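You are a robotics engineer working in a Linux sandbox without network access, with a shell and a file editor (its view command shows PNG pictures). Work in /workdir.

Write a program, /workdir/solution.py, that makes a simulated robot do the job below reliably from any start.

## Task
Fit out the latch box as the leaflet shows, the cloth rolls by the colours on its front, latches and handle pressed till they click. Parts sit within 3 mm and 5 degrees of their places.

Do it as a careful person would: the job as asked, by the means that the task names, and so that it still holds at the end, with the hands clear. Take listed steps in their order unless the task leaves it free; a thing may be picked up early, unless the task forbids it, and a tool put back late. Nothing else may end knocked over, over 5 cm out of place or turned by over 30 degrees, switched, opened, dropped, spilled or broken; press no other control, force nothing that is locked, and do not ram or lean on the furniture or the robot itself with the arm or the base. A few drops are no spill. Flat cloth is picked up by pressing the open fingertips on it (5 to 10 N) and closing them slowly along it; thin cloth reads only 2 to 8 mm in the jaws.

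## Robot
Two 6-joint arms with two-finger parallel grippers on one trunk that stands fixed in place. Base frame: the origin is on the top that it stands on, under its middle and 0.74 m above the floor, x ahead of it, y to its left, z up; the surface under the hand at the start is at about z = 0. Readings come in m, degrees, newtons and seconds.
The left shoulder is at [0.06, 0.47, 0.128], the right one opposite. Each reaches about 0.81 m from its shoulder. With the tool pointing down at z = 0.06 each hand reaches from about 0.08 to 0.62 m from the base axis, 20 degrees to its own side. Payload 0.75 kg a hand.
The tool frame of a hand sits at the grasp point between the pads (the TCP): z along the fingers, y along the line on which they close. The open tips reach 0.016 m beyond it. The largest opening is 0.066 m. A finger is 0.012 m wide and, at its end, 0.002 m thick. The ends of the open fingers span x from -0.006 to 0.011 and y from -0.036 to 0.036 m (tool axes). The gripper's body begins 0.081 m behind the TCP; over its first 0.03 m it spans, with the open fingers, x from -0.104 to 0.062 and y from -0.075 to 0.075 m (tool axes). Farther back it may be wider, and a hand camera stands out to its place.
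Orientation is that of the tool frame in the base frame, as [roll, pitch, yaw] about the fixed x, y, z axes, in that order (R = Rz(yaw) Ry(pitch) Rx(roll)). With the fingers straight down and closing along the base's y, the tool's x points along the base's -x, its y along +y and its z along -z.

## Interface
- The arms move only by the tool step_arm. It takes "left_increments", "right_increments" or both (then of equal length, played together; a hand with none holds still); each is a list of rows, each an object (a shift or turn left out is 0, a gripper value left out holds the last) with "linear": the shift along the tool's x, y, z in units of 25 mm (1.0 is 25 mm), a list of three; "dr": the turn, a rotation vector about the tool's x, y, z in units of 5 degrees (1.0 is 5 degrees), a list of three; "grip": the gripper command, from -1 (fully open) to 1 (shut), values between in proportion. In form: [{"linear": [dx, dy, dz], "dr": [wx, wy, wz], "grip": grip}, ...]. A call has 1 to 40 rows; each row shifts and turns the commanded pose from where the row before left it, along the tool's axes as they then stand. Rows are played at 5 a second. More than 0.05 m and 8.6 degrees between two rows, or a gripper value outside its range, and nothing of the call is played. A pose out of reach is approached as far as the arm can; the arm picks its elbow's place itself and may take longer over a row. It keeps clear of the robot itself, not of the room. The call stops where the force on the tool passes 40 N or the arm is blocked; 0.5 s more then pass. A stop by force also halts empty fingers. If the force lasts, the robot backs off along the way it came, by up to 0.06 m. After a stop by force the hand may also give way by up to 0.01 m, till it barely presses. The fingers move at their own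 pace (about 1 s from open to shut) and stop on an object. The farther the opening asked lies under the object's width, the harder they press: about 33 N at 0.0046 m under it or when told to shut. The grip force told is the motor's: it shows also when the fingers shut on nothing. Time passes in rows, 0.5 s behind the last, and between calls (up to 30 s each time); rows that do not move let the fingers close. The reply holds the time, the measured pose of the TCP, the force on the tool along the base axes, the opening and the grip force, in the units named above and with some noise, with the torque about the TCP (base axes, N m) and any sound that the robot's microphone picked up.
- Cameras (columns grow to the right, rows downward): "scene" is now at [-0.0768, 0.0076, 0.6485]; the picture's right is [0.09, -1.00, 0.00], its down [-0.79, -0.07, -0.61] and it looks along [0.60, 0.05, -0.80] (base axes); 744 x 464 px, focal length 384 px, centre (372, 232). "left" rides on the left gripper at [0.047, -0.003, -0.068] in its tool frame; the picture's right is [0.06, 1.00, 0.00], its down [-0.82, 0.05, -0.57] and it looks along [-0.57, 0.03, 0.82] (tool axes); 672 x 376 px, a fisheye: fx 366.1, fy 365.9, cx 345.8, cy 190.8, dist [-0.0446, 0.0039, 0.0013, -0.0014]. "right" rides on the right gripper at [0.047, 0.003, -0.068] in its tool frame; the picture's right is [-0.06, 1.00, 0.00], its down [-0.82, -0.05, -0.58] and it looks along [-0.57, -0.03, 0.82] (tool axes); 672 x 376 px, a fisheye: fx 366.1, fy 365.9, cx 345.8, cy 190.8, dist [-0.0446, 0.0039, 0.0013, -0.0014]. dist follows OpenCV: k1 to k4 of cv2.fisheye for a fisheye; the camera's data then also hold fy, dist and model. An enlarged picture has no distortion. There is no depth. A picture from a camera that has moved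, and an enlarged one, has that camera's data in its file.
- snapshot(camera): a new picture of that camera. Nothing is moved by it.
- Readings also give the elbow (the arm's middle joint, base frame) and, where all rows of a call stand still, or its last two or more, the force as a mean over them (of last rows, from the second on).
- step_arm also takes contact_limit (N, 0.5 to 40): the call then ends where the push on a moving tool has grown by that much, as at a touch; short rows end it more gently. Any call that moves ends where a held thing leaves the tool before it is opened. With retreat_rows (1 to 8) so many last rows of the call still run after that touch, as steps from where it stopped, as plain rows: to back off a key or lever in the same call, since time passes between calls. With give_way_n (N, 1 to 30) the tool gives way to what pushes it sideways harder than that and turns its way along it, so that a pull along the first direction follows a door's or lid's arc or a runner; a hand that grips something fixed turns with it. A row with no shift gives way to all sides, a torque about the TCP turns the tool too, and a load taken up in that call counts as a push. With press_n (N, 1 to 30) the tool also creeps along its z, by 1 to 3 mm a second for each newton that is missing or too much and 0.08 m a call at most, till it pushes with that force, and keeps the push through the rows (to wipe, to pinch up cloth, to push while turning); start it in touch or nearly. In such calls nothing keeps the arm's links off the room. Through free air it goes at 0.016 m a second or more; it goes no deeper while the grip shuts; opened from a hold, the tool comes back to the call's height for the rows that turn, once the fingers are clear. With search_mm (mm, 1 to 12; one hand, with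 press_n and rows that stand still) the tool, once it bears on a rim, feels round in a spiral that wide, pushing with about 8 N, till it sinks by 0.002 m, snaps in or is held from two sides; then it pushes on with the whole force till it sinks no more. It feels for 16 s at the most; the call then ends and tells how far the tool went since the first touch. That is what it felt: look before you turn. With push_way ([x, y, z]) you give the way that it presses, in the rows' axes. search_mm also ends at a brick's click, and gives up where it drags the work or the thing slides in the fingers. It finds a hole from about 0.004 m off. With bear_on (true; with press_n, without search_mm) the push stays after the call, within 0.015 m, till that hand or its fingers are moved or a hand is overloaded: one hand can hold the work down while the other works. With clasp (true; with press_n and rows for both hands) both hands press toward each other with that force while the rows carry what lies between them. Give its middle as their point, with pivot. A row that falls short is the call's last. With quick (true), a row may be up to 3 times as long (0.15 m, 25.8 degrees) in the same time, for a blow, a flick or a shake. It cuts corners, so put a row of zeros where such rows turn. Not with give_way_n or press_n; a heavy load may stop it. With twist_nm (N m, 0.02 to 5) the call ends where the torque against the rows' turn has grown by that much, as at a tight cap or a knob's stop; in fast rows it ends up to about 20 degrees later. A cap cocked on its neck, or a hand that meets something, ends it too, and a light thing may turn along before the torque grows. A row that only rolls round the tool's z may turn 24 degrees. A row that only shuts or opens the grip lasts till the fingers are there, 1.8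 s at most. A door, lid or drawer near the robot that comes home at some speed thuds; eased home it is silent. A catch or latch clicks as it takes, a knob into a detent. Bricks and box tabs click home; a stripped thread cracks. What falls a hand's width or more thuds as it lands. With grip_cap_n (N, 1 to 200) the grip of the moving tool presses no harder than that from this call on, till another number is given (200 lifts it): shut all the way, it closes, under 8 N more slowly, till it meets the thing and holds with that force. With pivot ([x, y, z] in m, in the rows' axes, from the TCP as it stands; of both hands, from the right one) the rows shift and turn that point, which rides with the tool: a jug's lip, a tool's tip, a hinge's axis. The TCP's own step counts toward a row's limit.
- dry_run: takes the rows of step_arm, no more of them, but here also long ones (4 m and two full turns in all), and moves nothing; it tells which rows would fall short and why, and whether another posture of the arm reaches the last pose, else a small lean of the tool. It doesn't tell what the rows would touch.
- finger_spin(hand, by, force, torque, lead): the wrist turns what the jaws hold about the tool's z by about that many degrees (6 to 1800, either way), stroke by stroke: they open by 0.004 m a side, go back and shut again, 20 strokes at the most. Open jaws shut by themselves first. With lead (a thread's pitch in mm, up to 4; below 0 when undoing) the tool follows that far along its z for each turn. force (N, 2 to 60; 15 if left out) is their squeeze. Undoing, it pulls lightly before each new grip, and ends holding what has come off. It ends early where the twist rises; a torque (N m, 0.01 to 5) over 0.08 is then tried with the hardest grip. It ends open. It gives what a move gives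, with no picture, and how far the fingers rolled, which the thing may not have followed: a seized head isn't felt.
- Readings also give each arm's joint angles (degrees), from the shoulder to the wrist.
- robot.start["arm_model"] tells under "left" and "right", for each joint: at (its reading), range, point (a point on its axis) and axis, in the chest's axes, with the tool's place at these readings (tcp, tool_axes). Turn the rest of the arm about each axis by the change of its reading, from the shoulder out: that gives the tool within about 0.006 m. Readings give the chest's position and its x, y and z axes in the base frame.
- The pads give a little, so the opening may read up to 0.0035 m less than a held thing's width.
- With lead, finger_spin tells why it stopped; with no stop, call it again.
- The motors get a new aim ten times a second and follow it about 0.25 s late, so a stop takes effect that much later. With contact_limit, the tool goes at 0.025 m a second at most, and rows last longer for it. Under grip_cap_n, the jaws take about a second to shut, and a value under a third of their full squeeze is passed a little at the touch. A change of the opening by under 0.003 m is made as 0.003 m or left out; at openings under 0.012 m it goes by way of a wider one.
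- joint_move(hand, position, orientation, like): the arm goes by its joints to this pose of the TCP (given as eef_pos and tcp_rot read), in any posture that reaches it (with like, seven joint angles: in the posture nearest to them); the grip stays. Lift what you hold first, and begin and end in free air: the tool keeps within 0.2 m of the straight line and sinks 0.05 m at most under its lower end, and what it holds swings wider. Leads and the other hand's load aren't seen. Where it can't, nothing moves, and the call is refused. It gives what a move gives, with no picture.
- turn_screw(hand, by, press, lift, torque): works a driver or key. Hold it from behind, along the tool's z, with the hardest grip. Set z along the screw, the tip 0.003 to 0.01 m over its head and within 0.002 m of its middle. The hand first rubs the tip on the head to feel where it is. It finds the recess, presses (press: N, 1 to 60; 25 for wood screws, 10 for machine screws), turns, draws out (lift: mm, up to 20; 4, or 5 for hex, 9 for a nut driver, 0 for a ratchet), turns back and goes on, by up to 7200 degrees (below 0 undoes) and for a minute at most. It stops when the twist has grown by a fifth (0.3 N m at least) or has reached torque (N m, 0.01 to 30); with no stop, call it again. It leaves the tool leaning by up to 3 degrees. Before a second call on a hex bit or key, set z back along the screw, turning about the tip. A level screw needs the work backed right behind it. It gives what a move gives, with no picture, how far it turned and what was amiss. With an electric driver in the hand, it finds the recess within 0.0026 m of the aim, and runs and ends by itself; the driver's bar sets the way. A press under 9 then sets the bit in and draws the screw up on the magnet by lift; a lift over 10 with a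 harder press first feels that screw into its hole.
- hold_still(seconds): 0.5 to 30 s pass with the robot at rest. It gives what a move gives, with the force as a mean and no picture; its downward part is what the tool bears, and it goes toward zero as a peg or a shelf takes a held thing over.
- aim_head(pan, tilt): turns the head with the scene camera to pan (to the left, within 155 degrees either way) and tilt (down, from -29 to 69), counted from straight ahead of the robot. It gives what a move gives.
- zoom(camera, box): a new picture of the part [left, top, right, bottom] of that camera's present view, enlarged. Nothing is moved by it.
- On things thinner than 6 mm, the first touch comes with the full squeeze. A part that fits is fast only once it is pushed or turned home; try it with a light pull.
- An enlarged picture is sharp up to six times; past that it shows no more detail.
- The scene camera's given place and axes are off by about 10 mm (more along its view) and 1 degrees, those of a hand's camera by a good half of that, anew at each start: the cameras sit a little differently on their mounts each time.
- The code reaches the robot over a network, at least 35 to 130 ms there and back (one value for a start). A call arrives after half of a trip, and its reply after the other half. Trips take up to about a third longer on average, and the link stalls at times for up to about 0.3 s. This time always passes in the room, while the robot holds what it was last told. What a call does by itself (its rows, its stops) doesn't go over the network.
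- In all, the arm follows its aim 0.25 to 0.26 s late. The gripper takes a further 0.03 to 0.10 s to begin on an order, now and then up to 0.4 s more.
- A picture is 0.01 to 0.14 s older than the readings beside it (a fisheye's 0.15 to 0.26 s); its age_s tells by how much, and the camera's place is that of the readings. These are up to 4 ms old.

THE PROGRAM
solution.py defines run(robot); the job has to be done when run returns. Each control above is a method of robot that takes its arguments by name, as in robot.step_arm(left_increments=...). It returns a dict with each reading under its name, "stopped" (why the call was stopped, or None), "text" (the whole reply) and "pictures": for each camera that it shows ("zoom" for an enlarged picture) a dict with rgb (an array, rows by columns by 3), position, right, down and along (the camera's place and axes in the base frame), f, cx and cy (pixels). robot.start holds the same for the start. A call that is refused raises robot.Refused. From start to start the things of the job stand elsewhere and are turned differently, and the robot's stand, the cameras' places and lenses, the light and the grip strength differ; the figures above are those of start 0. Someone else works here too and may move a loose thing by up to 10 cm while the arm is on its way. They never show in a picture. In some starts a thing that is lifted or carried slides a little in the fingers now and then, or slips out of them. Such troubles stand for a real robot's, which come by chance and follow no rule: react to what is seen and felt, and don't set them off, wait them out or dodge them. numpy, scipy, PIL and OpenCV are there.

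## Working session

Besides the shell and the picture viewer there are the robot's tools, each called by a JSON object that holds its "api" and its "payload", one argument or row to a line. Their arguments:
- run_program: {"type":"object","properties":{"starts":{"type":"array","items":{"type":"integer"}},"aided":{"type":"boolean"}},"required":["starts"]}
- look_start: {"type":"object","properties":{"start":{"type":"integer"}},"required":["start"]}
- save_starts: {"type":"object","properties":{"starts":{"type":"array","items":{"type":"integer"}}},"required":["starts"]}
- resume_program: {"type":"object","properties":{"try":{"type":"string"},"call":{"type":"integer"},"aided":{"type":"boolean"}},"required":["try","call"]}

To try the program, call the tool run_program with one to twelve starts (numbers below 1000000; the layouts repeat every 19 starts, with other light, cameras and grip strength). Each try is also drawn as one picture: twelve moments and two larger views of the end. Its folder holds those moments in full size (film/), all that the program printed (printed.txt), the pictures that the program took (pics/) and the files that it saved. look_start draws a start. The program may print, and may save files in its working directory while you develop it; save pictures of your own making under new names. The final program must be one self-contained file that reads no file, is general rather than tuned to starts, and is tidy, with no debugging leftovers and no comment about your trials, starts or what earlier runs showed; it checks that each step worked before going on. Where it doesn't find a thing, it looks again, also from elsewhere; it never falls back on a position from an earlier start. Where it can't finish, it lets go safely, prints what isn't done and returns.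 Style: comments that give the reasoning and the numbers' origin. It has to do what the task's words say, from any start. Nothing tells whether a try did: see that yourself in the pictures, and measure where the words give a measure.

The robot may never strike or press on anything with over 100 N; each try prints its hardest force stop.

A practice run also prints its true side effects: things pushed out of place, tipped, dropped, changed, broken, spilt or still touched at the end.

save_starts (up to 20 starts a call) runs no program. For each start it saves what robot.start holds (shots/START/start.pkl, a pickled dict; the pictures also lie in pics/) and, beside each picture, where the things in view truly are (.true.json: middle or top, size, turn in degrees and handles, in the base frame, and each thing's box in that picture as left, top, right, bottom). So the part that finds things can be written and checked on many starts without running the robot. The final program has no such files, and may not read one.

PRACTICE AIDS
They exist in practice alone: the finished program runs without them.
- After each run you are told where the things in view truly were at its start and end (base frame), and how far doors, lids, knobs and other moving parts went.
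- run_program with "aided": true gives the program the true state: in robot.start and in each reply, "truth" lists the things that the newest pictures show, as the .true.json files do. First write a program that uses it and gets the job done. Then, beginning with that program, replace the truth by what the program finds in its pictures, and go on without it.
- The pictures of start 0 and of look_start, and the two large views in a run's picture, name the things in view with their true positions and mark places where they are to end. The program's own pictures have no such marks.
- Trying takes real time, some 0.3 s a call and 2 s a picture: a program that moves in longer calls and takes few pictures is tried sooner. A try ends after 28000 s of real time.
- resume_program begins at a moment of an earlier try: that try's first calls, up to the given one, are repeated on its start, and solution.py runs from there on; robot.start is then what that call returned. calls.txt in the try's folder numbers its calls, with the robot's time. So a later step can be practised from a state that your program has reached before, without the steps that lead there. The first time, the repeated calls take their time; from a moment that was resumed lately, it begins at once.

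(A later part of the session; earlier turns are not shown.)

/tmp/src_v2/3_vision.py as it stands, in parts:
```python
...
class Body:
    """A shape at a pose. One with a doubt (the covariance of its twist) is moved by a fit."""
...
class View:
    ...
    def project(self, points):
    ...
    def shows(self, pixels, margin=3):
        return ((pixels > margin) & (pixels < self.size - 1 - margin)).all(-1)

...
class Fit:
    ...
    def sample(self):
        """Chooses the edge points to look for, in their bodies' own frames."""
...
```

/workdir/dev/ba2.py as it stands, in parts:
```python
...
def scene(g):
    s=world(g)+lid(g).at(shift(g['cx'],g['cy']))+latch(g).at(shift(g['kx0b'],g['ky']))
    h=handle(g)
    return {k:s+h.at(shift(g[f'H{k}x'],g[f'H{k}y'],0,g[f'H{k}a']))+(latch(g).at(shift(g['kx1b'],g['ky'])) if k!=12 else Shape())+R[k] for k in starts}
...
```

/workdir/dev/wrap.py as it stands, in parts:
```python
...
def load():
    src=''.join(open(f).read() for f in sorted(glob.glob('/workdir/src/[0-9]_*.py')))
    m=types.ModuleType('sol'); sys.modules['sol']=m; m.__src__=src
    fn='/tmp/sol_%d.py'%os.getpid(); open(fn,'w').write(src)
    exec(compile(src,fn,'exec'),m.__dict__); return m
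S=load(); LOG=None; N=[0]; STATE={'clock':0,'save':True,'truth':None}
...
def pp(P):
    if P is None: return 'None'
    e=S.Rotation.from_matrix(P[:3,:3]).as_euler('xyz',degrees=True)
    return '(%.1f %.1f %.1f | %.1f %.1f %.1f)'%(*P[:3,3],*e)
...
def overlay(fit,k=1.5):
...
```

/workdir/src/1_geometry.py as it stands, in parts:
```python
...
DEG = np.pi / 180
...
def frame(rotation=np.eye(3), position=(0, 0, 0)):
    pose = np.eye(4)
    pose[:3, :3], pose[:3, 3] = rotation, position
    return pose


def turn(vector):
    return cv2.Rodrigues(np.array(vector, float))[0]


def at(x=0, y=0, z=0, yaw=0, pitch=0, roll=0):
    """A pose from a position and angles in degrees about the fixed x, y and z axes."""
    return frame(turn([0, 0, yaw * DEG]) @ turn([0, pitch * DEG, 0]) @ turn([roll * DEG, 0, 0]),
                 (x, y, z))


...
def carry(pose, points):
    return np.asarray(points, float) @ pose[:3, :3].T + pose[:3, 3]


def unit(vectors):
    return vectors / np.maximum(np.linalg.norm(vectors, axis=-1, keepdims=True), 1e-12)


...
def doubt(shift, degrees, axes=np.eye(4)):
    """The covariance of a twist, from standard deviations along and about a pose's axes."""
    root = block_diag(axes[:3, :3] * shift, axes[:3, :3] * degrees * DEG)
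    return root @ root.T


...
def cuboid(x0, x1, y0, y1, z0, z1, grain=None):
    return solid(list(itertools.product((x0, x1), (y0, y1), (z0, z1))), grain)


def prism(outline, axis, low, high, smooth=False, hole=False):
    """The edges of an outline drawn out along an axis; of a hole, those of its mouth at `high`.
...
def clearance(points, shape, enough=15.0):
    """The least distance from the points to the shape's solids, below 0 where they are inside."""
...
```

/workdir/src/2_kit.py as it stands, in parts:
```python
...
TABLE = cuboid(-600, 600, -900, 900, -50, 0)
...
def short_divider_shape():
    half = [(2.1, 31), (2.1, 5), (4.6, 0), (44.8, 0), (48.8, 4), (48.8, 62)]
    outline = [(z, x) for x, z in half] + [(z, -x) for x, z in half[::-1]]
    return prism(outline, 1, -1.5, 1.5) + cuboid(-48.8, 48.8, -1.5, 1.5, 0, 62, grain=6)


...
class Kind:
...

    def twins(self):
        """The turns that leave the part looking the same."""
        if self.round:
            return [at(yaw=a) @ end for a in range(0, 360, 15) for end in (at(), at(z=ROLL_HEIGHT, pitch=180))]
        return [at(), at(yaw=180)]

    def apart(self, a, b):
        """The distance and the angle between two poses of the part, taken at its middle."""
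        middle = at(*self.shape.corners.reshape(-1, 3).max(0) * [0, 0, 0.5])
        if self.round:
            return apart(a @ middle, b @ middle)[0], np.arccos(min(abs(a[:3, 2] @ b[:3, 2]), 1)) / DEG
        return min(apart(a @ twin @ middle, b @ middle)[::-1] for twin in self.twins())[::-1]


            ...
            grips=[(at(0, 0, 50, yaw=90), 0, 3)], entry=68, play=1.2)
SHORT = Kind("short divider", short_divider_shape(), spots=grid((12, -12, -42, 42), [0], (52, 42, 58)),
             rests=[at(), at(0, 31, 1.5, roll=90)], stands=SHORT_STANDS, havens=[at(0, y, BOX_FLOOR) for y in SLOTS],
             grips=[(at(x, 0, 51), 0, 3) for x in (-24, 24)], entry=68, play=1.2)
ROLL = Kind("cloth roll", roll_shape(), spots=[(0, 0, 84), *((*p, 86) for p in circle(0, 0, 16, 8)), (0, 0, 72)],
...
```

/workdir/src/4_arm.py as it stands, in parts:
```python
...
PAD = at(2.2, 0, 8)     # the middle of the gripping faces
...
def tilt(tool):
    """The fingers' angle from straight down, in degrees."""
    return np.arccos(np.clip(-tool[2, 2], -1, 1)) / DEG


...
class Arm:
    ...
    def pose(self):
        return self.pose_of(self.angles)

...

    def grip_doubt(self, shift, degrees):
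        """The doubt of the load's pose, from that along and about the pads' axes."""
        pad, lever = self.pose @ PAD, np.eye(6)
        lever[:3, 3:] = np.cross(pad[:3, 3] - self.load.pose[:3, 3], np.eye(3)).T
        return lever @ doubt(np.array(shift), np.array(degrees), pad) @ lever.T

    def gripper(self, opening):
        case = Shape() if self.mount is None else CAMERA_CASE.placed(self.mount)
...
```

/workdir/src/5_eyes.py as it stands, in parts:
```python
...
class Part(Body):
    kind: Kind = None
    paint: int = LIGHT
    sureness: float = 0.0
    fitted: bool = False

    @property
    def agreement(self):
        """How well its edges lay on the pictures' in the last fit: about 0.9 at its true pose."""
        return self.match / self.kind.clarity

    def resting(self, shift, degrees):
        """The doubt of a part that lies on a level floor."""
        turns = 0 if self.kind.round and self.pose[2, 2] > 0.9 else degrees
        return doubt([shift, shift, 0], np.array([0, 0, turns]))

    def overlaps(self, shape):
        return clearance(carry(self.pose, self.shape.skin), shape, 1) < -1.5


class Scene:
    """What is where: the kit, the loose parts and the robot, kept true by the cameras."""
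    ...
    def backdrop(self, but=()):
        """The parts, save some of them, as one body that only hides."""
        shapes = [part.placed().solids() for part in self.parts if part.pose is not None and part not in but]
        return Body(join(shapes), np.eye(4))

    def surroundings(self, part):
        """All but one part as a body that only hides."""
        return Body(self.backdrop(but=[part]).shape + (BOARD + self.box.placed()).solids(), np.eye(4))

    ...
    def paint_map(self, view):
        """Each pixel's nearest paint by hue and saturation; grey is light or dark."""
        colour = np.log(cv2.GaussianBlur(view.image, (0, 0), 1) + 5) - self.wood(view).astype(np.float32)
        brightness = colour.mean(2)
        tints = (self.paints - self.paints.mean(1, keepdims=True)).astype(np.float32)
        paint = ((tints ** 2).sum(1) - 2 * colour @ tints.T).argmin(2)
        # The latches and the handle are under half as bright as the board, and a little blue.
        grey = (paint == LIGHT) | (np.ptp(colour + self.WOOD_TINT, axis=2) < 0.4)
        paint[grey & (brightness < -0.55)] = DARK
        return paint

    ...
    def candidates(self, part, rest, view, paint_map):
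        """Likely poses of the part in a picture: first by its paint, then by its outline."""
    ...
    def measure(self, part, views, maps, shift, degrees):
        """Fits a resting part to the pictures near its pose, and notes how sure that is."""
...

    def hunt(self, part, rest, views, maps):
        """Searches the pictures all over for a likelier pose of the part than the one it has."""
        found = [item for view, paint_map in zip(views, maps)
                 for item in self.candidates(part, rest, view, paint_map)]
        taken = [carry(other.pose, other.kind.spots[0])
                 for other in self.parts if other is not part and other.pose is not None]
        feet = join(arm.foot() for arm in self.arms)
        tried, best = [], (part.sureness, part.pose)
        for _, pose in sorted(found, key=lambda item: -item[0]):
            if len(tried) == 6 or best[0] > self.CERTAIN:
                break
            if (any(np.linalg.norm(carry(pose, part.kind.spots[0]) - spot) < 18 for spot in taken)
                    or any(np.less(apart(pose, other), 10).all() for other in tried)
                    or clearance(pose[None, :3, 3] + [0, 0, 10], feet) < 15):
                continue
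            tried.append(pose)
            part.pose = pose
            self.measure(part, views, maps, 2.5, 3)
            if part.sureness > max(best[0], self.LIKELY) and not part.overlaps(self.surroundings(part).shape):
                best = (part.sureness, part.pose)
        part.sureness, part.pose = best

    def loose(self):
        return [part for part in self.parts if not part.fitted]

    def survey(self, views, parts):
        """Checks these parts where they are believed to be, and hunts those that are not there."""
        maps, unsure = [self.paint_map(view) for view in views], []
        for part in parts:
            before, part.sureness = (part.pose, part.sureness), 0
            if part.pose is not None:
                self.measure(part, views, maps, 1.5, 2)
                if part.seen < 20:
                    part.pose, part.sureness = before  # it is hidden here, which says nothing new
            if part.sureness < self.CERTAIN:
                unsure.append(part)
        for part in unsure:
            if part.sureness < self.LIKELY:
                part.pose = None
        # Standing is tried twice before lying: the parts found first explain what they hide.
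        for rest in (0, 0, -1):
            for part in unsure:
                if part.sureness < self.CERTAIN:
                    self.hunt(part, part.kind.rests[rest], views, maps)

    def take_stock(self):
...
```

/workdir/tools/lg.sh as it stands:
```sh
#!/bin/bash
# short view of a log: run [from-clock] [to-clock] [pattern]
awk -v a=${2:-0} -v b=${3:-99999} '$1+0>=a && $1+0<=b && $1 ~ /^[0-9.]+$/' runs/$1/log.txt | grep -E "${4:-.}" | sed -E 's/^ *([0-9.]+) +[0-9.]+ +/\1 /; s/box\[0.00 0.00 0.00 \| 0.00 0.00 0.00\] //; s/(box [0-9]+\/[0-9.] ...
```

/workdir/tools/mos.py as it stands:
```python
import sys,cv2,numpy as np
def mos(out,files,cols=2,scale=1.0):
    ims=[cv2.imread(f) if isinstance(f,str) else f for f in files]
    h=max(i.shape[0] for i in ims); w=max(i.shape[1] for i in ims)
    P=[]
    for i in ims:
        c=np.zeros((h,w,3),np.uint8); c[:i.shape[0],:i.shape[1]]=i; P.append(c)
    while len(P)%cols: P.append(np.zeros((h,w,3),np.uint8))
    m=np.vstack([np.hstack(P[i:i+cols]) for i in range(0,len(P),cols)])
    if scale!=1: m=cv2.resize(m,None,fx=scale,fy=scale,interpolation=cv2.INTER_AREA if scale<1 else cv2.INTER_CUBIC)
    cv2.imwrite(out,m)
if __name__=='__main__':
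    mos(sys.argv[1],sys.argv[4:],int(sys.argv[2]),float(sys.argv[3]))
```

View /tmp/m.jpg

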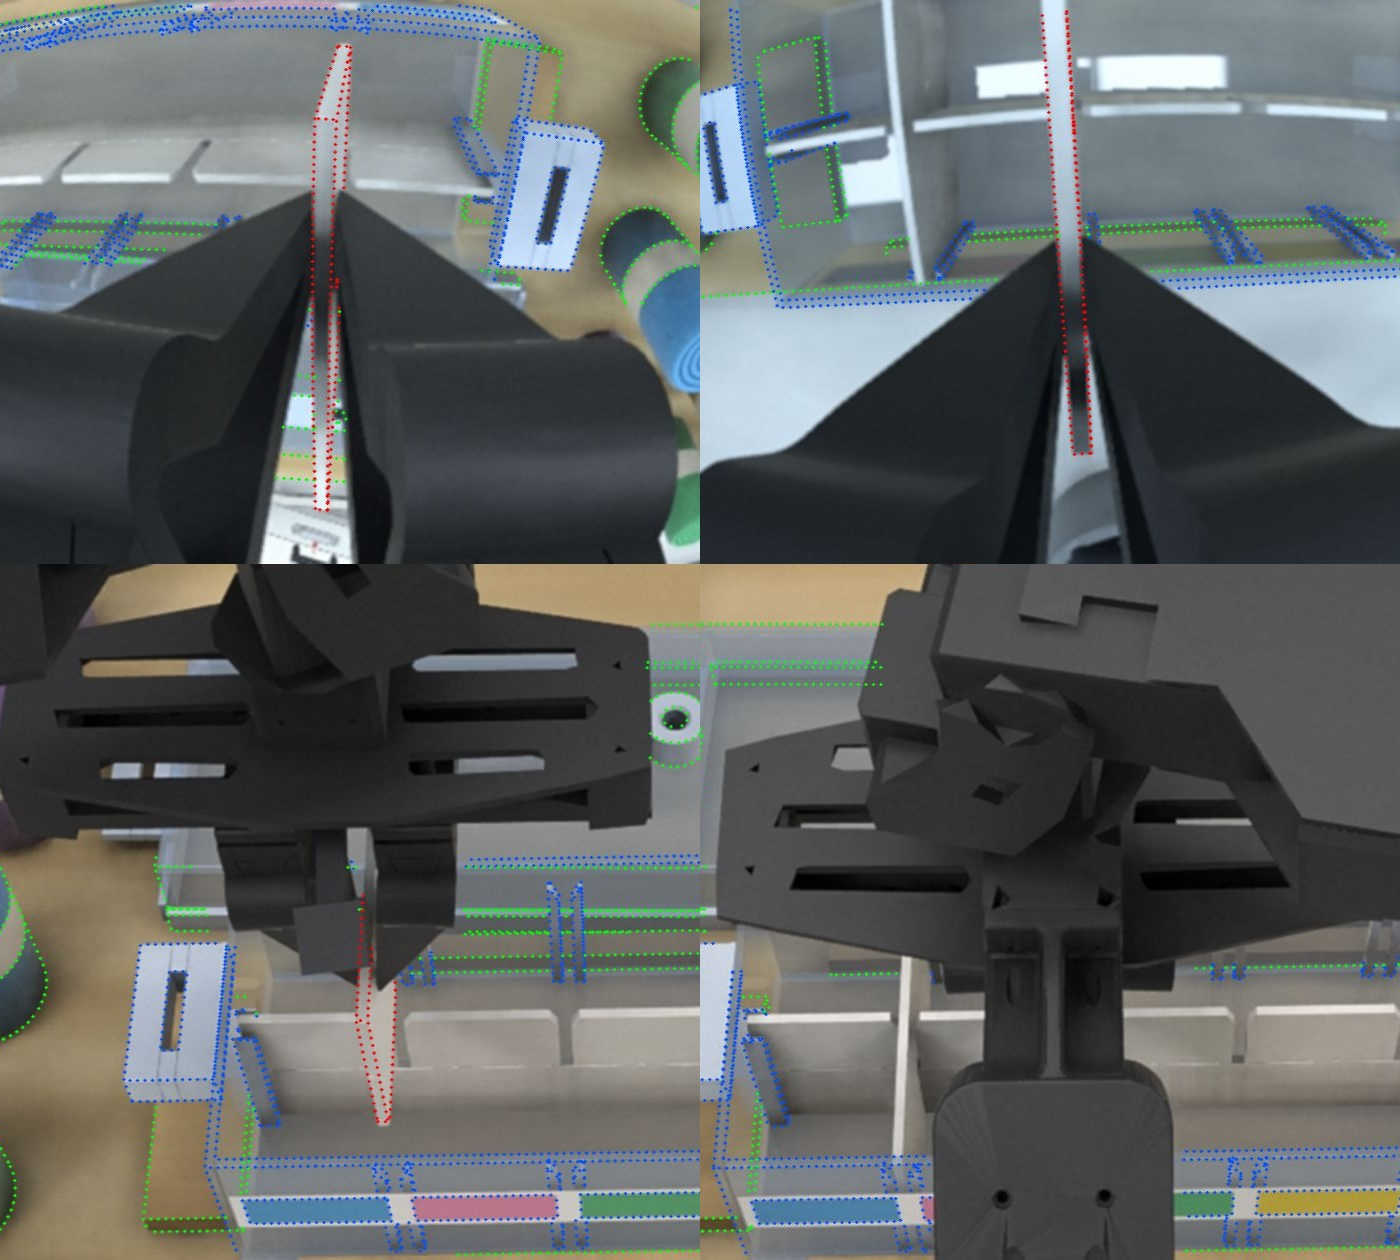

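```bash
cd /workdir; df -h /workdir /tmp | cat; du -sh runs; ls runs/018_start4/*.pkl | tr '\n' ' '; W=200 tools/lg.sh 018_start4 1150 1700 "=====|PRINT|heard|survey|latch 7" | head -40
```

```text
Filesystem      Size  Used Avail Use% Mounted on
/dev/vda        252G  4.7G   77G   6% /
/dev/vda        252G  4.7G   77G   6% /
2.9G	runs
runs/018_start4/rec.pkl runs/018_start4/setback0081.pkl runs/018_start4/setback1309.pkl runs/018_start4/setback1542.pkl runs/018_start4/setback1779.pkl runs/018_start4/setback2004.pkl runs/018_start4/setback2222.pkl runs/018_start4/setback2438.pkl runs/018_start4/setback2661.pkl runs/018_start4/setback2884.pkl runs/018_start4/setback3104.pkl runs/018_start4/setback3329.pkl runs/018_start4/setback3553.pkl runs/018_start4/setback3768.pkl runs/018_start4/survey007.pkl runs/018_start4/survey020.pkl runs/018_start4/survey147.pkl runs/018_start4/survey163.pkl runs/018_start4/survey165.pkl runs/018_start4/survey167.pkl runs/018_start4/survey169.pkl runs/018_start4/survey171.pkl runs/018_start4/survey173.pkl runs/018_start4/survey175.pkl runs/018_start4/survey177.pkl runs/018_start4/survey179.pkl 1193.6 survey 0.5s
1193.6 survey picture 147
1193.6 ===== lid (175.0 -0.1 10.0 | 0.0 0.0 -0.0) -> (0.0 0.3 74.0 | 0.0 0.0 -0.2) 0.3s ('left', 'cost 0.5', 'via', '(0.0 0.3 74.0 | 0.0 0.0 179.8)', 'tilt 12 12', 'bend 66 90')
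1248.8 ===== latch (59.7 -399.9 11.4 | 0.0 0.0 -0.6) -> (-0.3 -142.8 70.5 | 0.0 0.0 -0.2) 1.5s ('right', 'cost 0.8', 'via', '(-0.3 -142.8 70.5 | 0.0 0.0 -0.2)', 'tilt 12 12', 'bend 123 83')
1303.4 << step_arm None ['heard: snap']
1309.1 PRINT Setback: no part for the left latch is found or within reach.
1317.4 survey 11.0s
1317.4 latch 7 None 0 0.00 0.00
1317.4 survey picture 163
1333.5 survey 7.0s
1333.5 latch 7 None 8 1.00 0.00
1333.5 survey picture 165
1344.1 survey 5.2s
1344.1 latch 7 None 1 0.00 0.00
1344.1 survey picture 167
1354.6 survey 5.8s
1354.6 latch 7 None 0 0.00 0.00
1354.6 survey picture 169
1367.2 survey 9.4s
1367.2 latch 7 None 1 1.00 0.00
1367.2 survey picture 171
1380.2 survey 6.9s
1380.2 latch 7 None 0 0.00 0.00
1380.2 survey picture 173
1392.4 survey 5.6s
1392.4 latch 7 None 6 1.00 0.00
1392.4 survey picture 175
1404.4 survey 8.8s
1404.4 latch 7 None 0 0.00 0.00
1404.4 survey picture 177
1419.3 survey 5.1s
1419.3 latch 7 None 5 0.40 0.00
1419.3 survey picture 179
1435.5 survey 7.3s
1435.5 latch 7 None 1 0.00 0.00
1435.5 survey picture 181
1446.3 survey 4.8s
1446.3 latch 7 None 0 0.00 0.00
1446.3 survey picture 183
1456.0 survey 9.3s
```

```bash
cd /workdir; grep -E "latch 7|handle 7" runs/018_start4/log.txt | head -8; grep -E "latch" runs/018_start4/log.txt | sed -n 1,12p | cut -c1-200; ls runs/018_start4 | grep -v "^f[0-9]" | head -30 | tr '\n' ' '; python - <<'E'
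import json,glob
for f in glob.glob('shots/4/**/*scene*.true.json',recursive=True):
    T=json.load(open(f)); T=T.get('things',T) if isinstance(T,dict) else T
    for t in T:
        if 'latch' in t['name'] or 'handle' in t['name']: print(t)
E
```

```text
  11.8   7.4      handle 7 (116.8 -331.0 10.0 | 0.0 0.0 92.5) 87 0.92 0.92
  11.8   7.4      latch 7 None 32 0.41 0.00
  11.8   7.4      latch 7 (59.8 -400.0 11.4 | 0.0 0.0 -0.4) 33 1.00 1.00
  89.0  32.3      handle 7 (117.0 -331.1 10.0 | 0.0 0.0 92.5) 85 0.08 0.69
  89.0  32.3      latch 7 None 58 0.21 0.00
  89.0  32.3      latch 7 (59.7 -399.9 11.4 | 0.0 0.0 -0.6) 33 0.94 0.94
1317.4 179.5      handle 7 (116.8 -331.0 10.0 | 0.0 0.0 92.5) 86 0.92 0.92
1317.4 179.5      latch 7 None 0 0.00 0.00
  11.8   7.4      latch 7 None 32 0.41 0.00
  11.8   7.4      latch 7 (59.8 -400.0 11.4 | 0.0 0.0 -0.4) 33 1.00 1.00
  89.0  32.3      latch 7 None 58 0.21 0.00
  89.0  32.3      latch 7 (59.7 -399.9 11.4 | 0.0 0.0 -0.6) 33 0.94 0.94
1248.8 164.4 ===== latch (59.7 -399.9 11.4 | 0.0 0.0 -0.6) -> (-0.3 -142.8 70.5 | 0.0 0.0 -0.2) 1.5s ('right', 'cost 0.8', 'via', '(-0.3 -142.8 70.5 | 0.0 0.0 -0.2)', 'tilt 12 12', 'bend 123 83')
1265.6 164.9 fit 155 look 0.3s cam[1.45 -0.07 0.79 | -0.34 -0.33 -0.06] box 166/0.74[0.05 0.01 0.00 | 0.00 0.00 0.01] board 2258/0.82 latch 110/0.94[0.25 -0.18 0.00 | 0.00 0.00 0.09]
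1265.6 164.9      look True  op 54.1 latch (59.9 -400.1 11.4 | 0.0 -0.0 -0.5) 
1271.6 165.3 fit 156 look 0.2s cam[0.51 -0.35 -0.02 | -0.20 -0.08 -0.02] box 43/0.61[0.01 0.00 0.00 | 0.00 0.00 0.00] board 1045/0.80 latch 83/0.94[0.12 0.09 0.00 | 0.00 0.00 0.39]
1271.6 165.3      look True  op 54.1 latch (60.1 -400.0 11.4 | -0.0 0.0 -0.1) 
1284.7 165.8 fit 157 look 0.2s cam[0.16 -0.71 -0.00 | -0.06 -0.12 0.01] box 596/0.67[0.04 0.07 0.00 | 0.00 0.00 -0.02] board 635/0.67 latch 132/0.77[0.43 -0.56 -2.16 | 0.46 -0.25 0.00] lid 1047/0.55[-
1284.7 165.8      look True  op 42.9 latch (-1.4 -142.8 99.9 | 0.6 0.0 -0.5) lid (0.1 0.4 74.0 | -0.0 -0.0 179.8) 
1288.3 166.4 fit 158 look 0.3s cam[0.39 -0.43 0.11 | -0.07 -0.00 -0.07] box 647/0.70[0.06 -0.02 0.00 | 0.00 0.00 -0.02] board 719/0.71 latch 128/0.85[0.35 -0.52 -0.06 | -0.36 -0.02 -0.09] lid 1096/0.5
calls.txt film film.png log.txt pics printed.txt rec.pkl setback0081.pkl setback1309.pkl setback1542.pkl setback1779.pkl setback2004.pkl setback2222.pkl setback2438.pkl setback2661.pkl setback2884.pkl setback3104.pkl setback3329.pkl setback3553.pkl setback3768.pkl solution.py survey007.pkl survey020.pkl survey147.pkl survey163.pkl survey165.pkl survey167.pkl survey169.pkl survey171.pkl survey173.pkl 
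```

```bash
cd /workdir; ls shots | tr '\n' ' '; ls shots/4 shots/4/pics; python - <<'E'
import json,glob,cv2
for s in (4,6,12):
  for f in glob.glob(f'shots/{s}/**/*.true.json',recursive=True):
    T=json.load(open(f)); T=T.get('things',T) if isinstance(T,dict) else T
    for t in T:
        if ('latch' in t['name'] or 'handle' in t['name']) and 'scene' in f: print(s,t)
a=cv2.imread('runs/018_start4/f007.jpg'); print(a.shape)
cv2.imwrite('/tmp/m.jpg',a[:464])
E
```

```text
0 1 10 11 12 13 14 15 16 17 18 2 3 4 5 6 7 8 9 shots/4:
pics
start.pkl

shots/4/pics:
000_left.json
000_left.png
000_left.true.json
000_right.json
000_right.png
000_right.true.json
000_scene.json
000_scene.png
000_scene.true.json
(1392, 744, 3)
```

View /tmp/m.jpg

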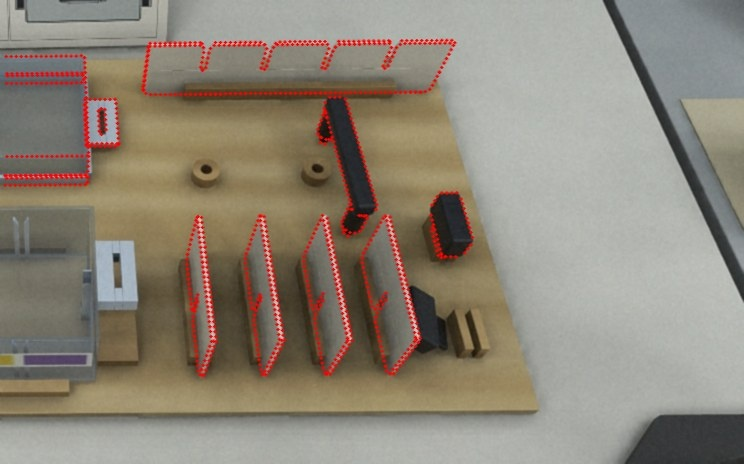

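```bash
cd /workdir; python - <<'E'
import sys; sys.path.insert(0,'dev'); sys.path.insert(0,'tools')
import json,glob,cv2,pickle,numpy as np
from wrap import *
from mos import mos
T=json.load(open('shots/4/pics/000_right.true.json')); print(type(T), (list(T.keys()) if isinstance(T,dict) else ''))
for s in (4,6,12):
  for f in glob.glob(f'shots/{s}/pics/*.true.json'):
    T=json.load(open(f)); T=T.get('things',T) if isinstance(T,dict) else T
    for t in T:
        if 'latch' in t['name'] and 'box' not in t['name']: print(s,f[-20:-10],{k:v for k,v in t.items() if k!='box'})
ims=[]
for f in ('007','163','169','171'):
    job,views,parts=pickle.load(open(f'runs/018_start4/survey{f}.pkl','rb'))
    v=views[0]; u=v.project(np.array([[-20,-375,20.]]))[0]; print(u)
    im=v.image[...,::-1].astype(np.uint8); x,y=np.clip(u,[60,60],v.size-60).astype(int)
    ims.append(cv2.resize(im[y-60:y+60,x-60:x+60],None,fx=3.5,fy=3.5,interpolation=cv2.INTER_CUBIC))
mos('/tmp/m.jpg',ims,4)
E
```

```text
<class 'dict'> ['time_s', 'things']
[433.16 332.27]
[433.17 332.28]
[463.05 101.15]
[204.82  93.29]
```

View /tmp/m.jpg

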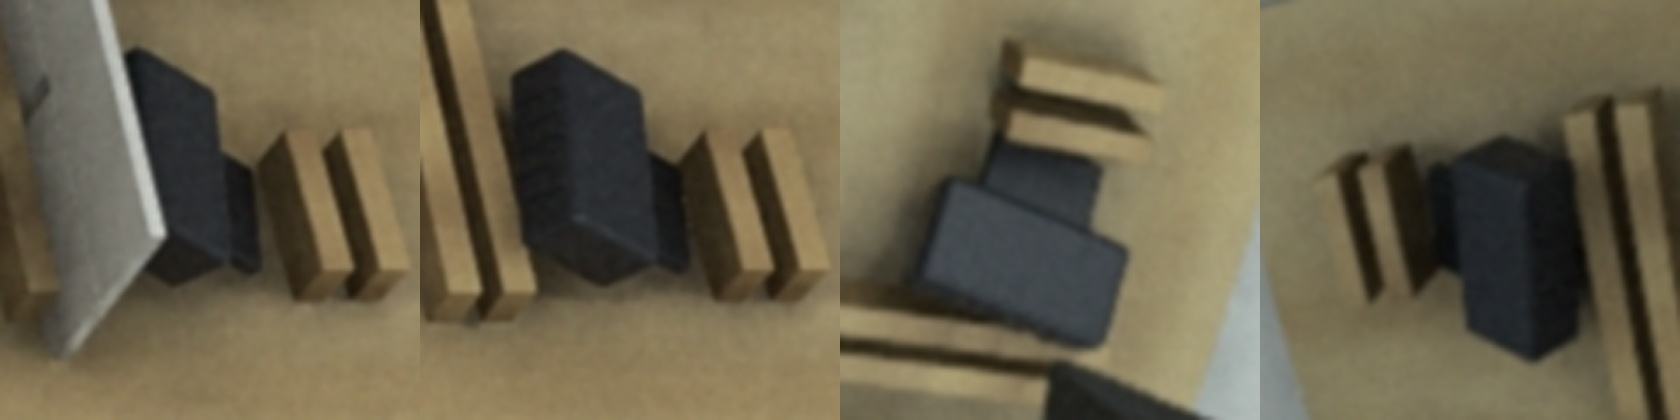

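```bash
cd /workdir; python - <<'E'
import json,glob
for s in range(19):
  seen={}
  for f in sorted(glob.glob(f'shots/{s}/pics/*.true.json')):
    T=json.load(open(f))['things']
    for t in T:
        seen[(t['name'],tuple(t.get('centre',t.get('top',[]))))]=t
  if s==4: print(sorted({k[0] for k in seen}))
  print(s,[(t['name'][:7],[round(c*1000) for c in t.get('centre',[])],[round(c*1000) for c in t.get('size',[])],t.get('turn')) for t in seen.values() if not any(w in t['name'] for w in ('roll','divider','box','lid','leaflet','board'))])
E
grep -E "latch 7" runs/017_start4/log.txt | head -3; grep -iE "latch" runs/018_start4/printed.txt | head -3
```

```text
0 []
1 []
2 []
3 []
['blue cloth roll', 'clear lid', 'green cloth roll', 'long divider', 'pink cloth roll', 'purple cloth roll', 'short divider', 'yellow cloth roll']
4 []
5 []
6 []
7 []
8 []
9 []
10 []
11 []
12 []
13 []
14 []
15 []
16 []
17 []
18 []
  11.7   9.9      latch 7 (-9.9 -337.9 18.0 | 90.0 0.0 -7.3) 21 0.81 0.81
  11.7   9.9      latch 7 (59.8 -400.0 11.4 | 0.0 0.0 -0.5) 33 1.00 1.00
 159.0  25.2 fit 025 look 0.3s cam[-0.99 -0.90 -0.80 | -0.03 0.07 -0.22] box[0.00 0.00 0.00 | 0.00 0.00 0.00] board 375/0.82 latch 77/0.68[0.94 3.58 0.00 | -0.00 0.00 -1.40]
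1309 Setback: no part for the left latch is found or within reach.
1543 Setback: no part for the left latch is found or within reach.
1779 Setback: no part for the left latch is found or within reach.
```

```bash
cd /workdir; rm -rf /tmp/src_v3; cp -r src /tmp/src_v3; python - <<'E'
import re
def sub(f,a,b,n=1):
    s=open(f).read(); assert s.count(a)>=1,(f,a); open(f,'w').write(s.replace(a,b) if n==0 else s.replace(a,b,n))
# kit
sub('src/2_kit.py','''    return prism(outline, 1, -1.5, 1.5) + cuboid(-48.8, 48.8, -1.5, 1.5, 0, 62, grain=6)
''','''    plate = prism(outline, 1, -1.5, 1.5)
    # Both cameras see it edge-on, where only its corners tell how it lies in its own plane.
    plate.weight[plate.edges[:, 0, 1] != plate.edges[:, 1, 1]] = 5
    return plate + cuboid(-48.8, 48.8, -1.5, 1.5, 0, 62, grain=6)
''')
sub('src/2_kit.py','''SHORT = Kind(''','''# A short divider is held beside the long one, with its near end in the hand camera's view.
SHORT = Kind(''')
sub('src/2_kit.py','grips=[(at(x, 0, 51), 0, 3) for x in (-24, 24)]','grips=[(at(-24, 0, 51), 0, 3)]')
sub('src/2_kit.py','''    def twins(self):''','''    @property
    def middle(self):
        return self.shape.corners.reshape(-1, 3).max(0) * [0, 0, 0.5]

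    def twins(self):''')
sub('src/2_kit.py','''at(*self.shape.corners.reshape(-1, 3).max(0) * [0, 0, 0.5])''','at(*self.middle)')
# arm
sub('src/4_arm.py','''    def grip_doubt(self, shift, degrees):
        """The doubt of the load's pose, from that along and about the pads' axes."""
        pad, lever = self.pose @ PAD, np.eye(6)
        lever[:3, 3:] = np.cross(pad[:3, 3] - self.load.pose[:3, 3], np.eye(3)).T
        return lever @ doubt(np.array(shift), np.array(degrees), pad) @ lever.T

''','')
sub('src/1_geometry.py','''    root = block_diag(axes[:3, :3] * shift, axes[:3, :3] * degrees * DEG)''','''    root = block_diag(axes[:3, :3] * shift, axes[:3, :3] * degrees * DEG)''')
# eyes
sub('src/5_eyes.py','''    fitted: bool = False
''','''    fitted: bool = False
    askew: bool = False  # it rests tilted, propped on something
''')
sub('src/5_eyes.py','''    def resting(self, shift, degrees):
        """The doubt of a part that lies on a level floor."""
        turns = 0 if self.kind.round and self.pose[2, 2] > 0.9 else degrees
        return doubt([shift, shift, 0], np.array([0, 0, turns]))
''','''    def doubt_about(self, pivot, shift, degrees):
        """A doubt of its pose, from that along and about the axes of another frame."""
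        lever = np.eye(6)
        lever[:3, 3:] = np.cross(pivot[:3, 3] - self.pose[:3, 3], np.eye(3)).T
        return lever @ doubt(shift, degrees, pivot) @ lever.T

    def adrift(self, shift, degrees):
        return self.doubt_about(at(*carry(self.pose, self.kind.middle)), shift, degrees)

    def resting(self, shift, degrees):
        """The doubt of a part at rest. On a level floor it can only slide and turn."""
        if self.askew:
            return self.adrift(shift, degrees)
        turns = 0 if self.kind.round and self.pose[2, 2] > 0.9 else degrees
        return self.adrift([shift, shift, 0], [0, 0, turns])
''')
sub('src/5_eyes.py','''    def hunt(self, part, rest, views, maps):
''','''    def prop_up(self, part, views, maps):
        """Fits a part at any tilt. Its distance from the camera follows from its touching something."""
        supports = self.surroundings(part).shape + TABLE
        for shift, degrees in ((3, 15), (1.5, 5)):
            self.measure(part, views, maps, shift, degrees)
            ray, skin = unit(part.pose[:3, 3] - views[0].pose[:3, 3]), carry(part.pose, part.shape.skin)
            way = next((way for way in range(-40, 40) if clearance(skin + way * ray, supports, 1) < 0), 0)
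            part.pose = at(*way * ray) @ part.pose
        self.measure(part, views, maps, 0.3, 1)

    def hunt(self, part, rest, askew, views, maps):
''')
sub('src/5_eyes.py','''        tried, best = [], (part.sureness, part.pose)
''','''        tried, best = [], (part.sureness, part.pose, part.askew)
''')
sub('src/5_eyes.py','''            part.pose = pose
            self.measure(part, views, maps, 2.5, 3)
            if part.sureness > max(best[0], self.LIKELY) and not part.overlaps(self.surroundings(part).shape):
                best = (part.sureness, part.pose)
        part.sureness, part.pose = best
''','''            part.pose, part.askew = pose, askew
            if askew:
                self.prop_up(part, views, maps)
            else:
                self.measure(part, views, maps, 2.5, 3)
            if part.sureness > max(best[0], self.LIKELY) and not part.overlaps(self.surroundings(part).shape):
                best = (part.sureness, part.pose, askew)
        part.sureness, part.pose, part.askew = best
''')
sub('src/5_eyes.py','''        for rest in (0, 0, -1):
            for part in unsure:
                if part.sureness < self.CERTAIN:
                    self.hunt(part, part.kind.rests[rest], views, maps)
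''','''        for rest, askew in ((0, False), (0, False), (-1, False), (-1, True), (0, True)):
            for part in unsure:
                if part.sureness < self.CERTAIN:
                    self.hunt(part, part.kind.rests[rest], askew, views, maps)
''')
E
cat > /tmp/t6.py <<'E'
import sys; sys.path.insert(0,'/workdir/dev'); sys.path.insert(0,'/workdir/tools')
from wrap import *
from mos import mos
ims=[]
for f in sys.argv[2:]:
    job,views,parts=pickle.load(open(f'/workdir/runs/{sys.argv[1]}/survey{f}.pkl','rb'))
    for p in job.scene.parts: p.shape=p.kind.shape
    t=time.time(); job.scene.survey(views,parts)
    for p in parts:
        if p.kind is S.LATCH or p.sureness<.8 or p.askew:
            print(f,p.kind.name,pp(p.pose),'%.2f'%p.sureness,p.askew,'%.1fs'%(time.time()-t))
        if p.askew and p.pose is not None:
            v=next(v for v in views if v.shows(v.project(p.pose[None,:3,3]))[0])
            ft=types.SimpleNamespace(views=[v],bodies=[p,job.scene.surroundings(p)]); S.Fit.sample(ft)
            im=overlay(ft,3); x,y=(np.clip(v.project(S.carry(p.pose,[p.kind.middle]))[0],60,v.size-60)*3).astype(int)
            ims.append(im[y-180:y+180,x-180:x+180])
if ims: mos('/tmp/m.jpg',ims,4)
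E
python /tmp/t6.py 018_start4 007 163 165 169 171
```

```text
007 latch (81.3 -328.1 58.7 | -20.6 -3.1 3.9) 0.84 True 6.3s
007 latch (59.8 -400.0 11.4 | 0.0 0.0 -0.4) 1.00 False 6.3s
163 latch None 0.00 False 16.0s
165 latch None 0.00 False 8.7s
169 latch None 0.00 False 8.1s
171 latch None 0.00 False 9.6s
```

```bash
cd /workdir; cat > /tmp/t7.py <<'E'
import sys; sys.path.insert(0,'/workdir/dev'); sys.path.insert(0,'/workdir/tools')
from wrap import *
from mos import mos
V=[]
for f in ('163','169','171'):
    job,views,parts=pickle.load(open(f'/workdir/runs/018_start4/survey{f}.pkl','rb')); V.append(views[0])
sc=job.scene; p=[p for p in parts if p.kind is S.LATCH][0]; p.askew=True
maps=[sc.paint_map(v) for v in V]
best=[]
for roll in (-70,-55,-40):
  for yaw in (-10,):
    p.pose=S.at(-20,-385,12,yaw=yaw,roll=roll)
    for s,d in ((4,12),(2,5),(1,2)): sc.measure(p,V,maps,s,d)
    print(pp(p.pose),p.seen,'%.2f %.2f'%(p.match,p.sureness)); best.append((p.match,p.pose))
p.pose=max(best,key=lambda b:b[0])[1]; true=p.pose
print('clear',S.clearance(S.carry(p.pose,p.shape.skin),sc.surroundings(p).shape))
ims=[]
for v,m in zip(V,maps):
    p.pose=true; sc.measure(p,[v],[m],.1,.1); print(p.seen,p.match,p.sureness)
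    ft=types.SimpleNamespace(views=[v],bodies=[p,job.scene.surroundings(p)]); S.Fit.sample(ft)
    im=overlay(ft,3); x,y=(np.clip(v.project(S.carry(p.pose,[p.kind.middle]))[0],60,v.size-60)*3).astype(int)
    ims.append(im[y-180:y+180,x-180:x+180])
    for rest in p.kind.rests:
        c=sorted(sc.candidates(p,rest,v,m),key=lambda c:-c[0]); print('  ',[('%.2f'%s,pp(P)) for s,P in c if np.linalg.norm(P[:2,3]-true[:2,3])<70][:3], 'top %.2f'%c[0][0] if c else '')
mos('/tmp/m.jpg',ims,3)
E
python /tmp/t7.py
```

```text
(-19.0 -387.5 12.0 | -58.6 7.4 -11.0) 132 0.86 0.82
(-19.0 -387.5 12.0 | -58.5 7.5 -11.0) 133 0.87 0.83
(-19.0 -387.5 12.0 | -58.5 7.4 -11.0) 132 0.86 0.82
clear -1.3449276167166904
46 0.8695652173913043 0.8695652173913043
   [('0.51', '(-20.0 -356.0 10.0 | 0.0 0.0 0.0)'), ('0.48', '(-20.0 -356.0 10.0 | 0.0 0.0 6.0)'), ('0.44', '(-20.0 -356.0 10.0 | 0.0 0.0 12.0)')] top 0.93
   [('0.45', '(-12.0 -396.0 18.0 | 90.0 0.0 180.0)'), ('0.44', '(-9.1 -395.8 18.0 | 90.0 0.0 -174.0)'), ('0.43', '(-14.9 -395.8 18.0 | 90.0 0.0 174.0)')] top 0.55
46 0.8695652173913043 0.0
   [('0.66', '(-48.0 -332.0 10.0 | 0.0 0.0 174.0)'), ('0.63', '(-52.0 -332.0 10.0 | 0.0 0.0 174.0)'), ('0.61', '(-48.0 -332.0 10.0 | 0.0 0.0 168.0)')] top 0.79
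   [('0.31', '(-33.4 -320.7 18.0 | 90.0 0.0 -108.0)'), ('0.29', '(-37.4 -320.7 18.0 | 90.0 0.0 -108.0)'), ('0.29', '(-64.7 -334.6 18.0 | 90.0 0.0 162.0)')] top 0.72
41 0.8536585365853658 0.8536585365853658
   [('0.48', '(-16.0 -356.0 10.0 | 0.0 0.0 0.0)'), ('0.48', '(-16.0 -356.0 10.0 | 0.0 0.0 168.0)'), ('0.47', '(-16.0 -356.0 10.0 | 0.0 0.0 174.0)')] top 0.72
   [('0.48', '(-17.8 -395.4 18.0 | 90.0 0.0 168.0)'), ('0.47', '(-14.9 -395.8 18.0 | 90.0 0.0 174.0)'), ('0.46', '(-20.7 -394.6 18.0 | 90.0 0.0 162.0)')] top 0.73
```

View /tmp/m.jpg

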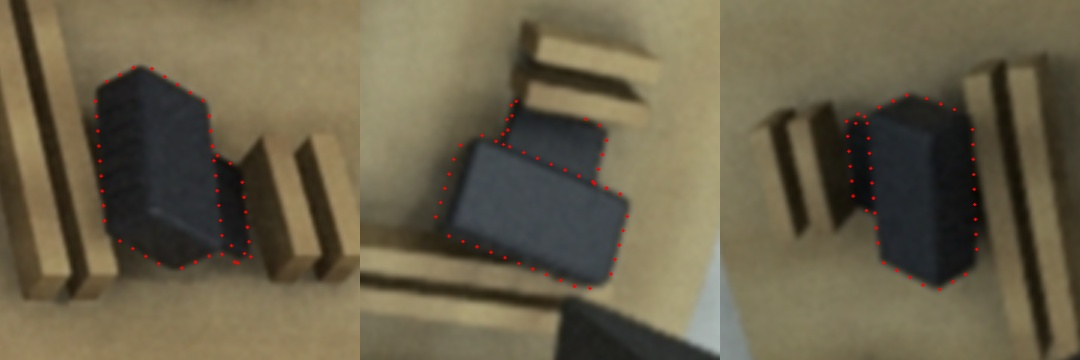

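```bash
cd /workdir; python - <<'E'
def sub(f,a,b,n=1):
    s=open(f).read(); assert s.count(a)>=1,(f,a); open(f,'w').write(s.replace(a,b) if n==0 else s.replace(a,b,n))
sub('src/2_kit.py','''    def apart(self, a, b):''','''    def propped(self):
        """Poses in which it may lie with one side on the floor and the other on something low."""
        poses = [at(roll=roll, pitch=pitch) @ self.rests[-1] for roll, pitch in ((30, 0), (-30, 0), (0, 25), (0, -25))]
        return [at(z=-carry(pose, self.shape.skin)[:, 2].min()) @ pose for pose in poses]

    def apart(self, a, b):''')
sub('src/5_eyes.py','''        supports = self.surroundings(part).shape + TABLE
        for shift, degrees in ((3, 15), (1.5, 5)):''','''        supports = self.surroundings(*self.loose()).shape + TABLE
        for shift, degrees in ((3, 10), (1.5, 4)):''')
sub('src/5_eyes.py','''    def surroundings(self, part):
        """All but one part as a body that only hides."""
        return Body(self.backdrop(but=[part]).shape''','''    def surroundings(self, *parts):
        """The kit without these parts, as a body that only hides."""
        return Body(self.backdrop(but=parts).shape''')
sub('src/5_eyes.py','''    def hunt(self, part, rest, askew, views, maps):''','''    def hunt(self, part, rests, askew, views, maps):''')
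sub('src/5_eyes.py','''        found = [item for view, paint_map in zip(views, maps)
''','''        found = [item for rest in rests for view, paint_map in zip(views, maps)
''')
sub('src/5_eyes.py','''        for rest, askew in ((0, False), (0, False), (-1, False), (-1, True), (0, True)):
            for part in unsure:
                if part.sureness < self.CERTAIN:
                    self.hunt(part, part.kind.rests[rest], askew, views, maps)
''','''        for rest in (0, 0, -1):
            for part in unsure:
                if part.sureness < self.CERTAIN:
                    self.hunt(part, [part.kind.rests[rest]], False, views, maps)
        for part in unsure:
            if part.sureness < self.CERTAIN:
                self.hunt(part, part.kind.propped(), True, views, maps)
''')
sub('src/5_eyes.py','''are under half as bright as the board''','''are about half as bright as the board''')
sub('src/5_eyes.py','brightness < -0.55','brightness < -0.38')
E
python /tmp/t6.py 018_start4 007 163 165 169 171
```

```text
007 latch None 0.00 False 10.8s
007 latch (59.8 -400.0 11.4 | 0.0 0.0 -0.4) 1.00 False 10.8s
163 latch None 0.00 False 28.9s
165 latch None 0.00 False 18.5s
169 latch None 0.00 False 17.2s
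171 latch None 0.00 False 22.7s
```

```bash
cd /workdir; cat > /tmp/t8.py <<'E'
import sys; sys.path.insert(0,'/workdir/dev'); sys.path.insert(0,'/workdir/tools')
from wrap import *
job,views,parts=pickle.load(open(f'/workdir/runs/018_start4/survey{sys.argv[1]}.pkl','rb'))
sc=job.scene; p=[p for p in parts if p.kind is S.LATCH][0]
m0=S.Scene.measure
def measure(self,part,*a):
    b=part.pose; m0(self,part,*a); print(a[2:],pp(b),'->',pp(part.pose),part.seen,'%.2f %.2f'%(part.match,part.sureness),'%.1f'%S.clearance(S.carry(part.pose,part.shape.skin),self.surroundings(part).shape))
S.Scene.measure=measure
maps=[sc.paint_map(v) for v in views]
t=time.time(); sc.hunt(p,p.kind.propped(),True,views,maps); print(time.time()-t)
E
python /tmp/t8.py 163; python /tmp/t8.py 171 | head -9
```

```text
(3, 10) (-129.1 7.8 15.6 | 90.0 25.0 -6.0) -> (-129.0 7.8 15.7 | 90.1 25.0 -6.2) 6 0.00 0.00 15.0
(1.5, 4) (-129.0 7.8 15.7 | 90.1 25.0 -6.2) -> (-129.0 7.8 15.7 | 90.1 24.9 -6.2) 6 0.00 0.00 15.0
(0.3, 1) (-128.7 8.0 14.7 | 90.1 24.9 -6.2) -> (-128.7 8.0 14.7 | 90.1 24.9 -6.2) 6 0.00 0.00 15.0
(3, 10) (-145.1 15.8 15.6 | 90.0 25.0 -6.0) -> (-145.1 15.8 15.6 | 90.0 25.0 -6.0) 0 0.00 0.00 15.0
(1.5, 4) (-144.8 16.0 14.7 | 90.0 25.0 -6.0) -> (-144.8 16.0 14.7 | 90.0 25.0 -6.0) 0 0.00 0.00 15.0
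(0.3, 1) (-144.8 16.0 14.7 | 90.0 25.0 -6.0) -> (-144.8 16.0 14.7 | 90.0 25.0 -6.0) 0 0.00 0.00 15.0
(3, 10) (-157.1 19.8 15.6 | 90.0 25.0 -6.0) -> (-157.1 19.8 15.6 | 90.0 25.0 -6.0) 0 0.00 0.00 15.0
(1.5, 4) (-156.8 20.0 14.7 | 90.0 25.0 -6.0) -> (-156.8 20.0 14.7 | 90.0 25.0 -6.0) 0 0.00 0.00 15.0
(0.3, 1) (-157.1 19.8 15.6 | 90.0 25.0 -6.0) -> (-157.1 19.8 15.6 | 90.0 25.0 -6.0) 0 0.00 0.00 15.0
(3, 10) (-160.0 -24.0 15.6 | 90.0 -25.0 180.0) -> (-159.8 -22.9 17.4 | 93.5 -26.5 177.8) 2 1.00 0.00 15.0
(1.5, 4) (-159.8 -22.9 17.4 | 93.5 -26.5 177.8) -> (-159.8 -22.9 17.4 | 93.5 -26.5 177.8) 0 0.00 0.00 15.0
(0.3, 1) (-159.8 -22.9 17.4 | 93.5 -26.5 177.8) -> (-159.8 -22.9 17.4 | 93.5 -26.5 177.8) 0 0.00 0.00 15.0
(3, 10) (-101.1 -4.2 15.6 | 90.0 25.0 -6.0) -> (-93.2 -3.8 17.6 | 91.5 23.6 -15.5) 48 0.12 0.00 3.4
(1.5, 4) (-92.6 -3.5 15.7 | 91.5 23.6 -15.5) -> (-92.9 -3.8 15.5 | 91.2 23.6 -15.3) 47 0.13 0.00 2.5
(0.3, 1) (-92.9 -3.8 15.5 | 91.2 23.6 -15.3) -> (-92.9 -3.8 15.5 | 91.2 23.6 -15.3) 45 0.16 0.00 2.5
(3, 10) (-113.1 -0.2 15.6 | 90.0 25.0 -6.0) -> (-111.4 0.0 16.2 | 89.9 23.3 -6.5) 41 0.00 0.00 15.0
(1.5, 4) (-110.8 0.3 14.3 | 89.9 23.3 -6.5) -> (-110.8 0.3 14.3 | 89.9 23.3 -6.7) 33 0.00 0.00 15.0
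(0.3, 1) (-110.8 0.3 14.3 | 89.9 23.3 -6.7) -> (-110.8 0.3 14.3 | 89.9 23.3 -6.7) 25 0.00 0.00 15.0
17.329352140426636
(3, 10) (208.1 -481.5 26.0 | 120.0 0.0 -84.0) -> (208.1 -481.5 26.0 | 120.0 0.0 -84.0) 0 0.00 0.00 15.0
(1.5, 4) (208.8 -482.0 25.5 | 120.0 0.0 -84.0) -> (208.8 -482.0 25.5 | 120.0 0.0 -84.0) 0 0.00 0.00 15.0
(0.3, 1) (208.8 -482.0 25.5 | 120.0 0.0 -84.0) -> (208.8 -482.0 25.5 | 120.0 0.0 -84.0) 0 0.00 0.00 15.0
(3, 10) (211.4 -489.8 15.6 | 90.0 -25.0 -102.0) -> (211.4 -489.8 15.6 | 90.0 -25.0 -102.0) 0 0.00 0.00 15.0
(1.5, 4) (212.1 -490.3 15.1 | 90.0 -25.0 -102.0) -> (212.1 -490.3 15.1 | 90.0 -25.0 -102.0) 0 0.00 0.00 15.0
(0.3, 1) (211.4 -489.8 15.6 | 90.0 -25.0 -102.0) -> (211.4 -489.8 15.6 | 90.0 -25.0 -102.0) 0 0.00 0.00 15.0
(3, 10) (92.6 -122.4 25.6 | 90.0 -25.0 24.0) -> (93.2 -122.4 25.8 | 90.6 -25.0 22.3) 9 1.00 0.00 -0.2
(1.5, 4) (93.2 -122.4 25.8 | 90.6 -25.0 22.3) -> (93.2 -122.4 25.8 | 90.6 -24.9 22.2) 9 1.00 0.00 -0.2
(0.3, 1) (93.2 -122.4 25.8 | 90.6 -24.9 22.2) -> (93.2 -122.4 25.8 | 90.6 -24.9 22.2) 9 1.00 0.00 -0.2
```

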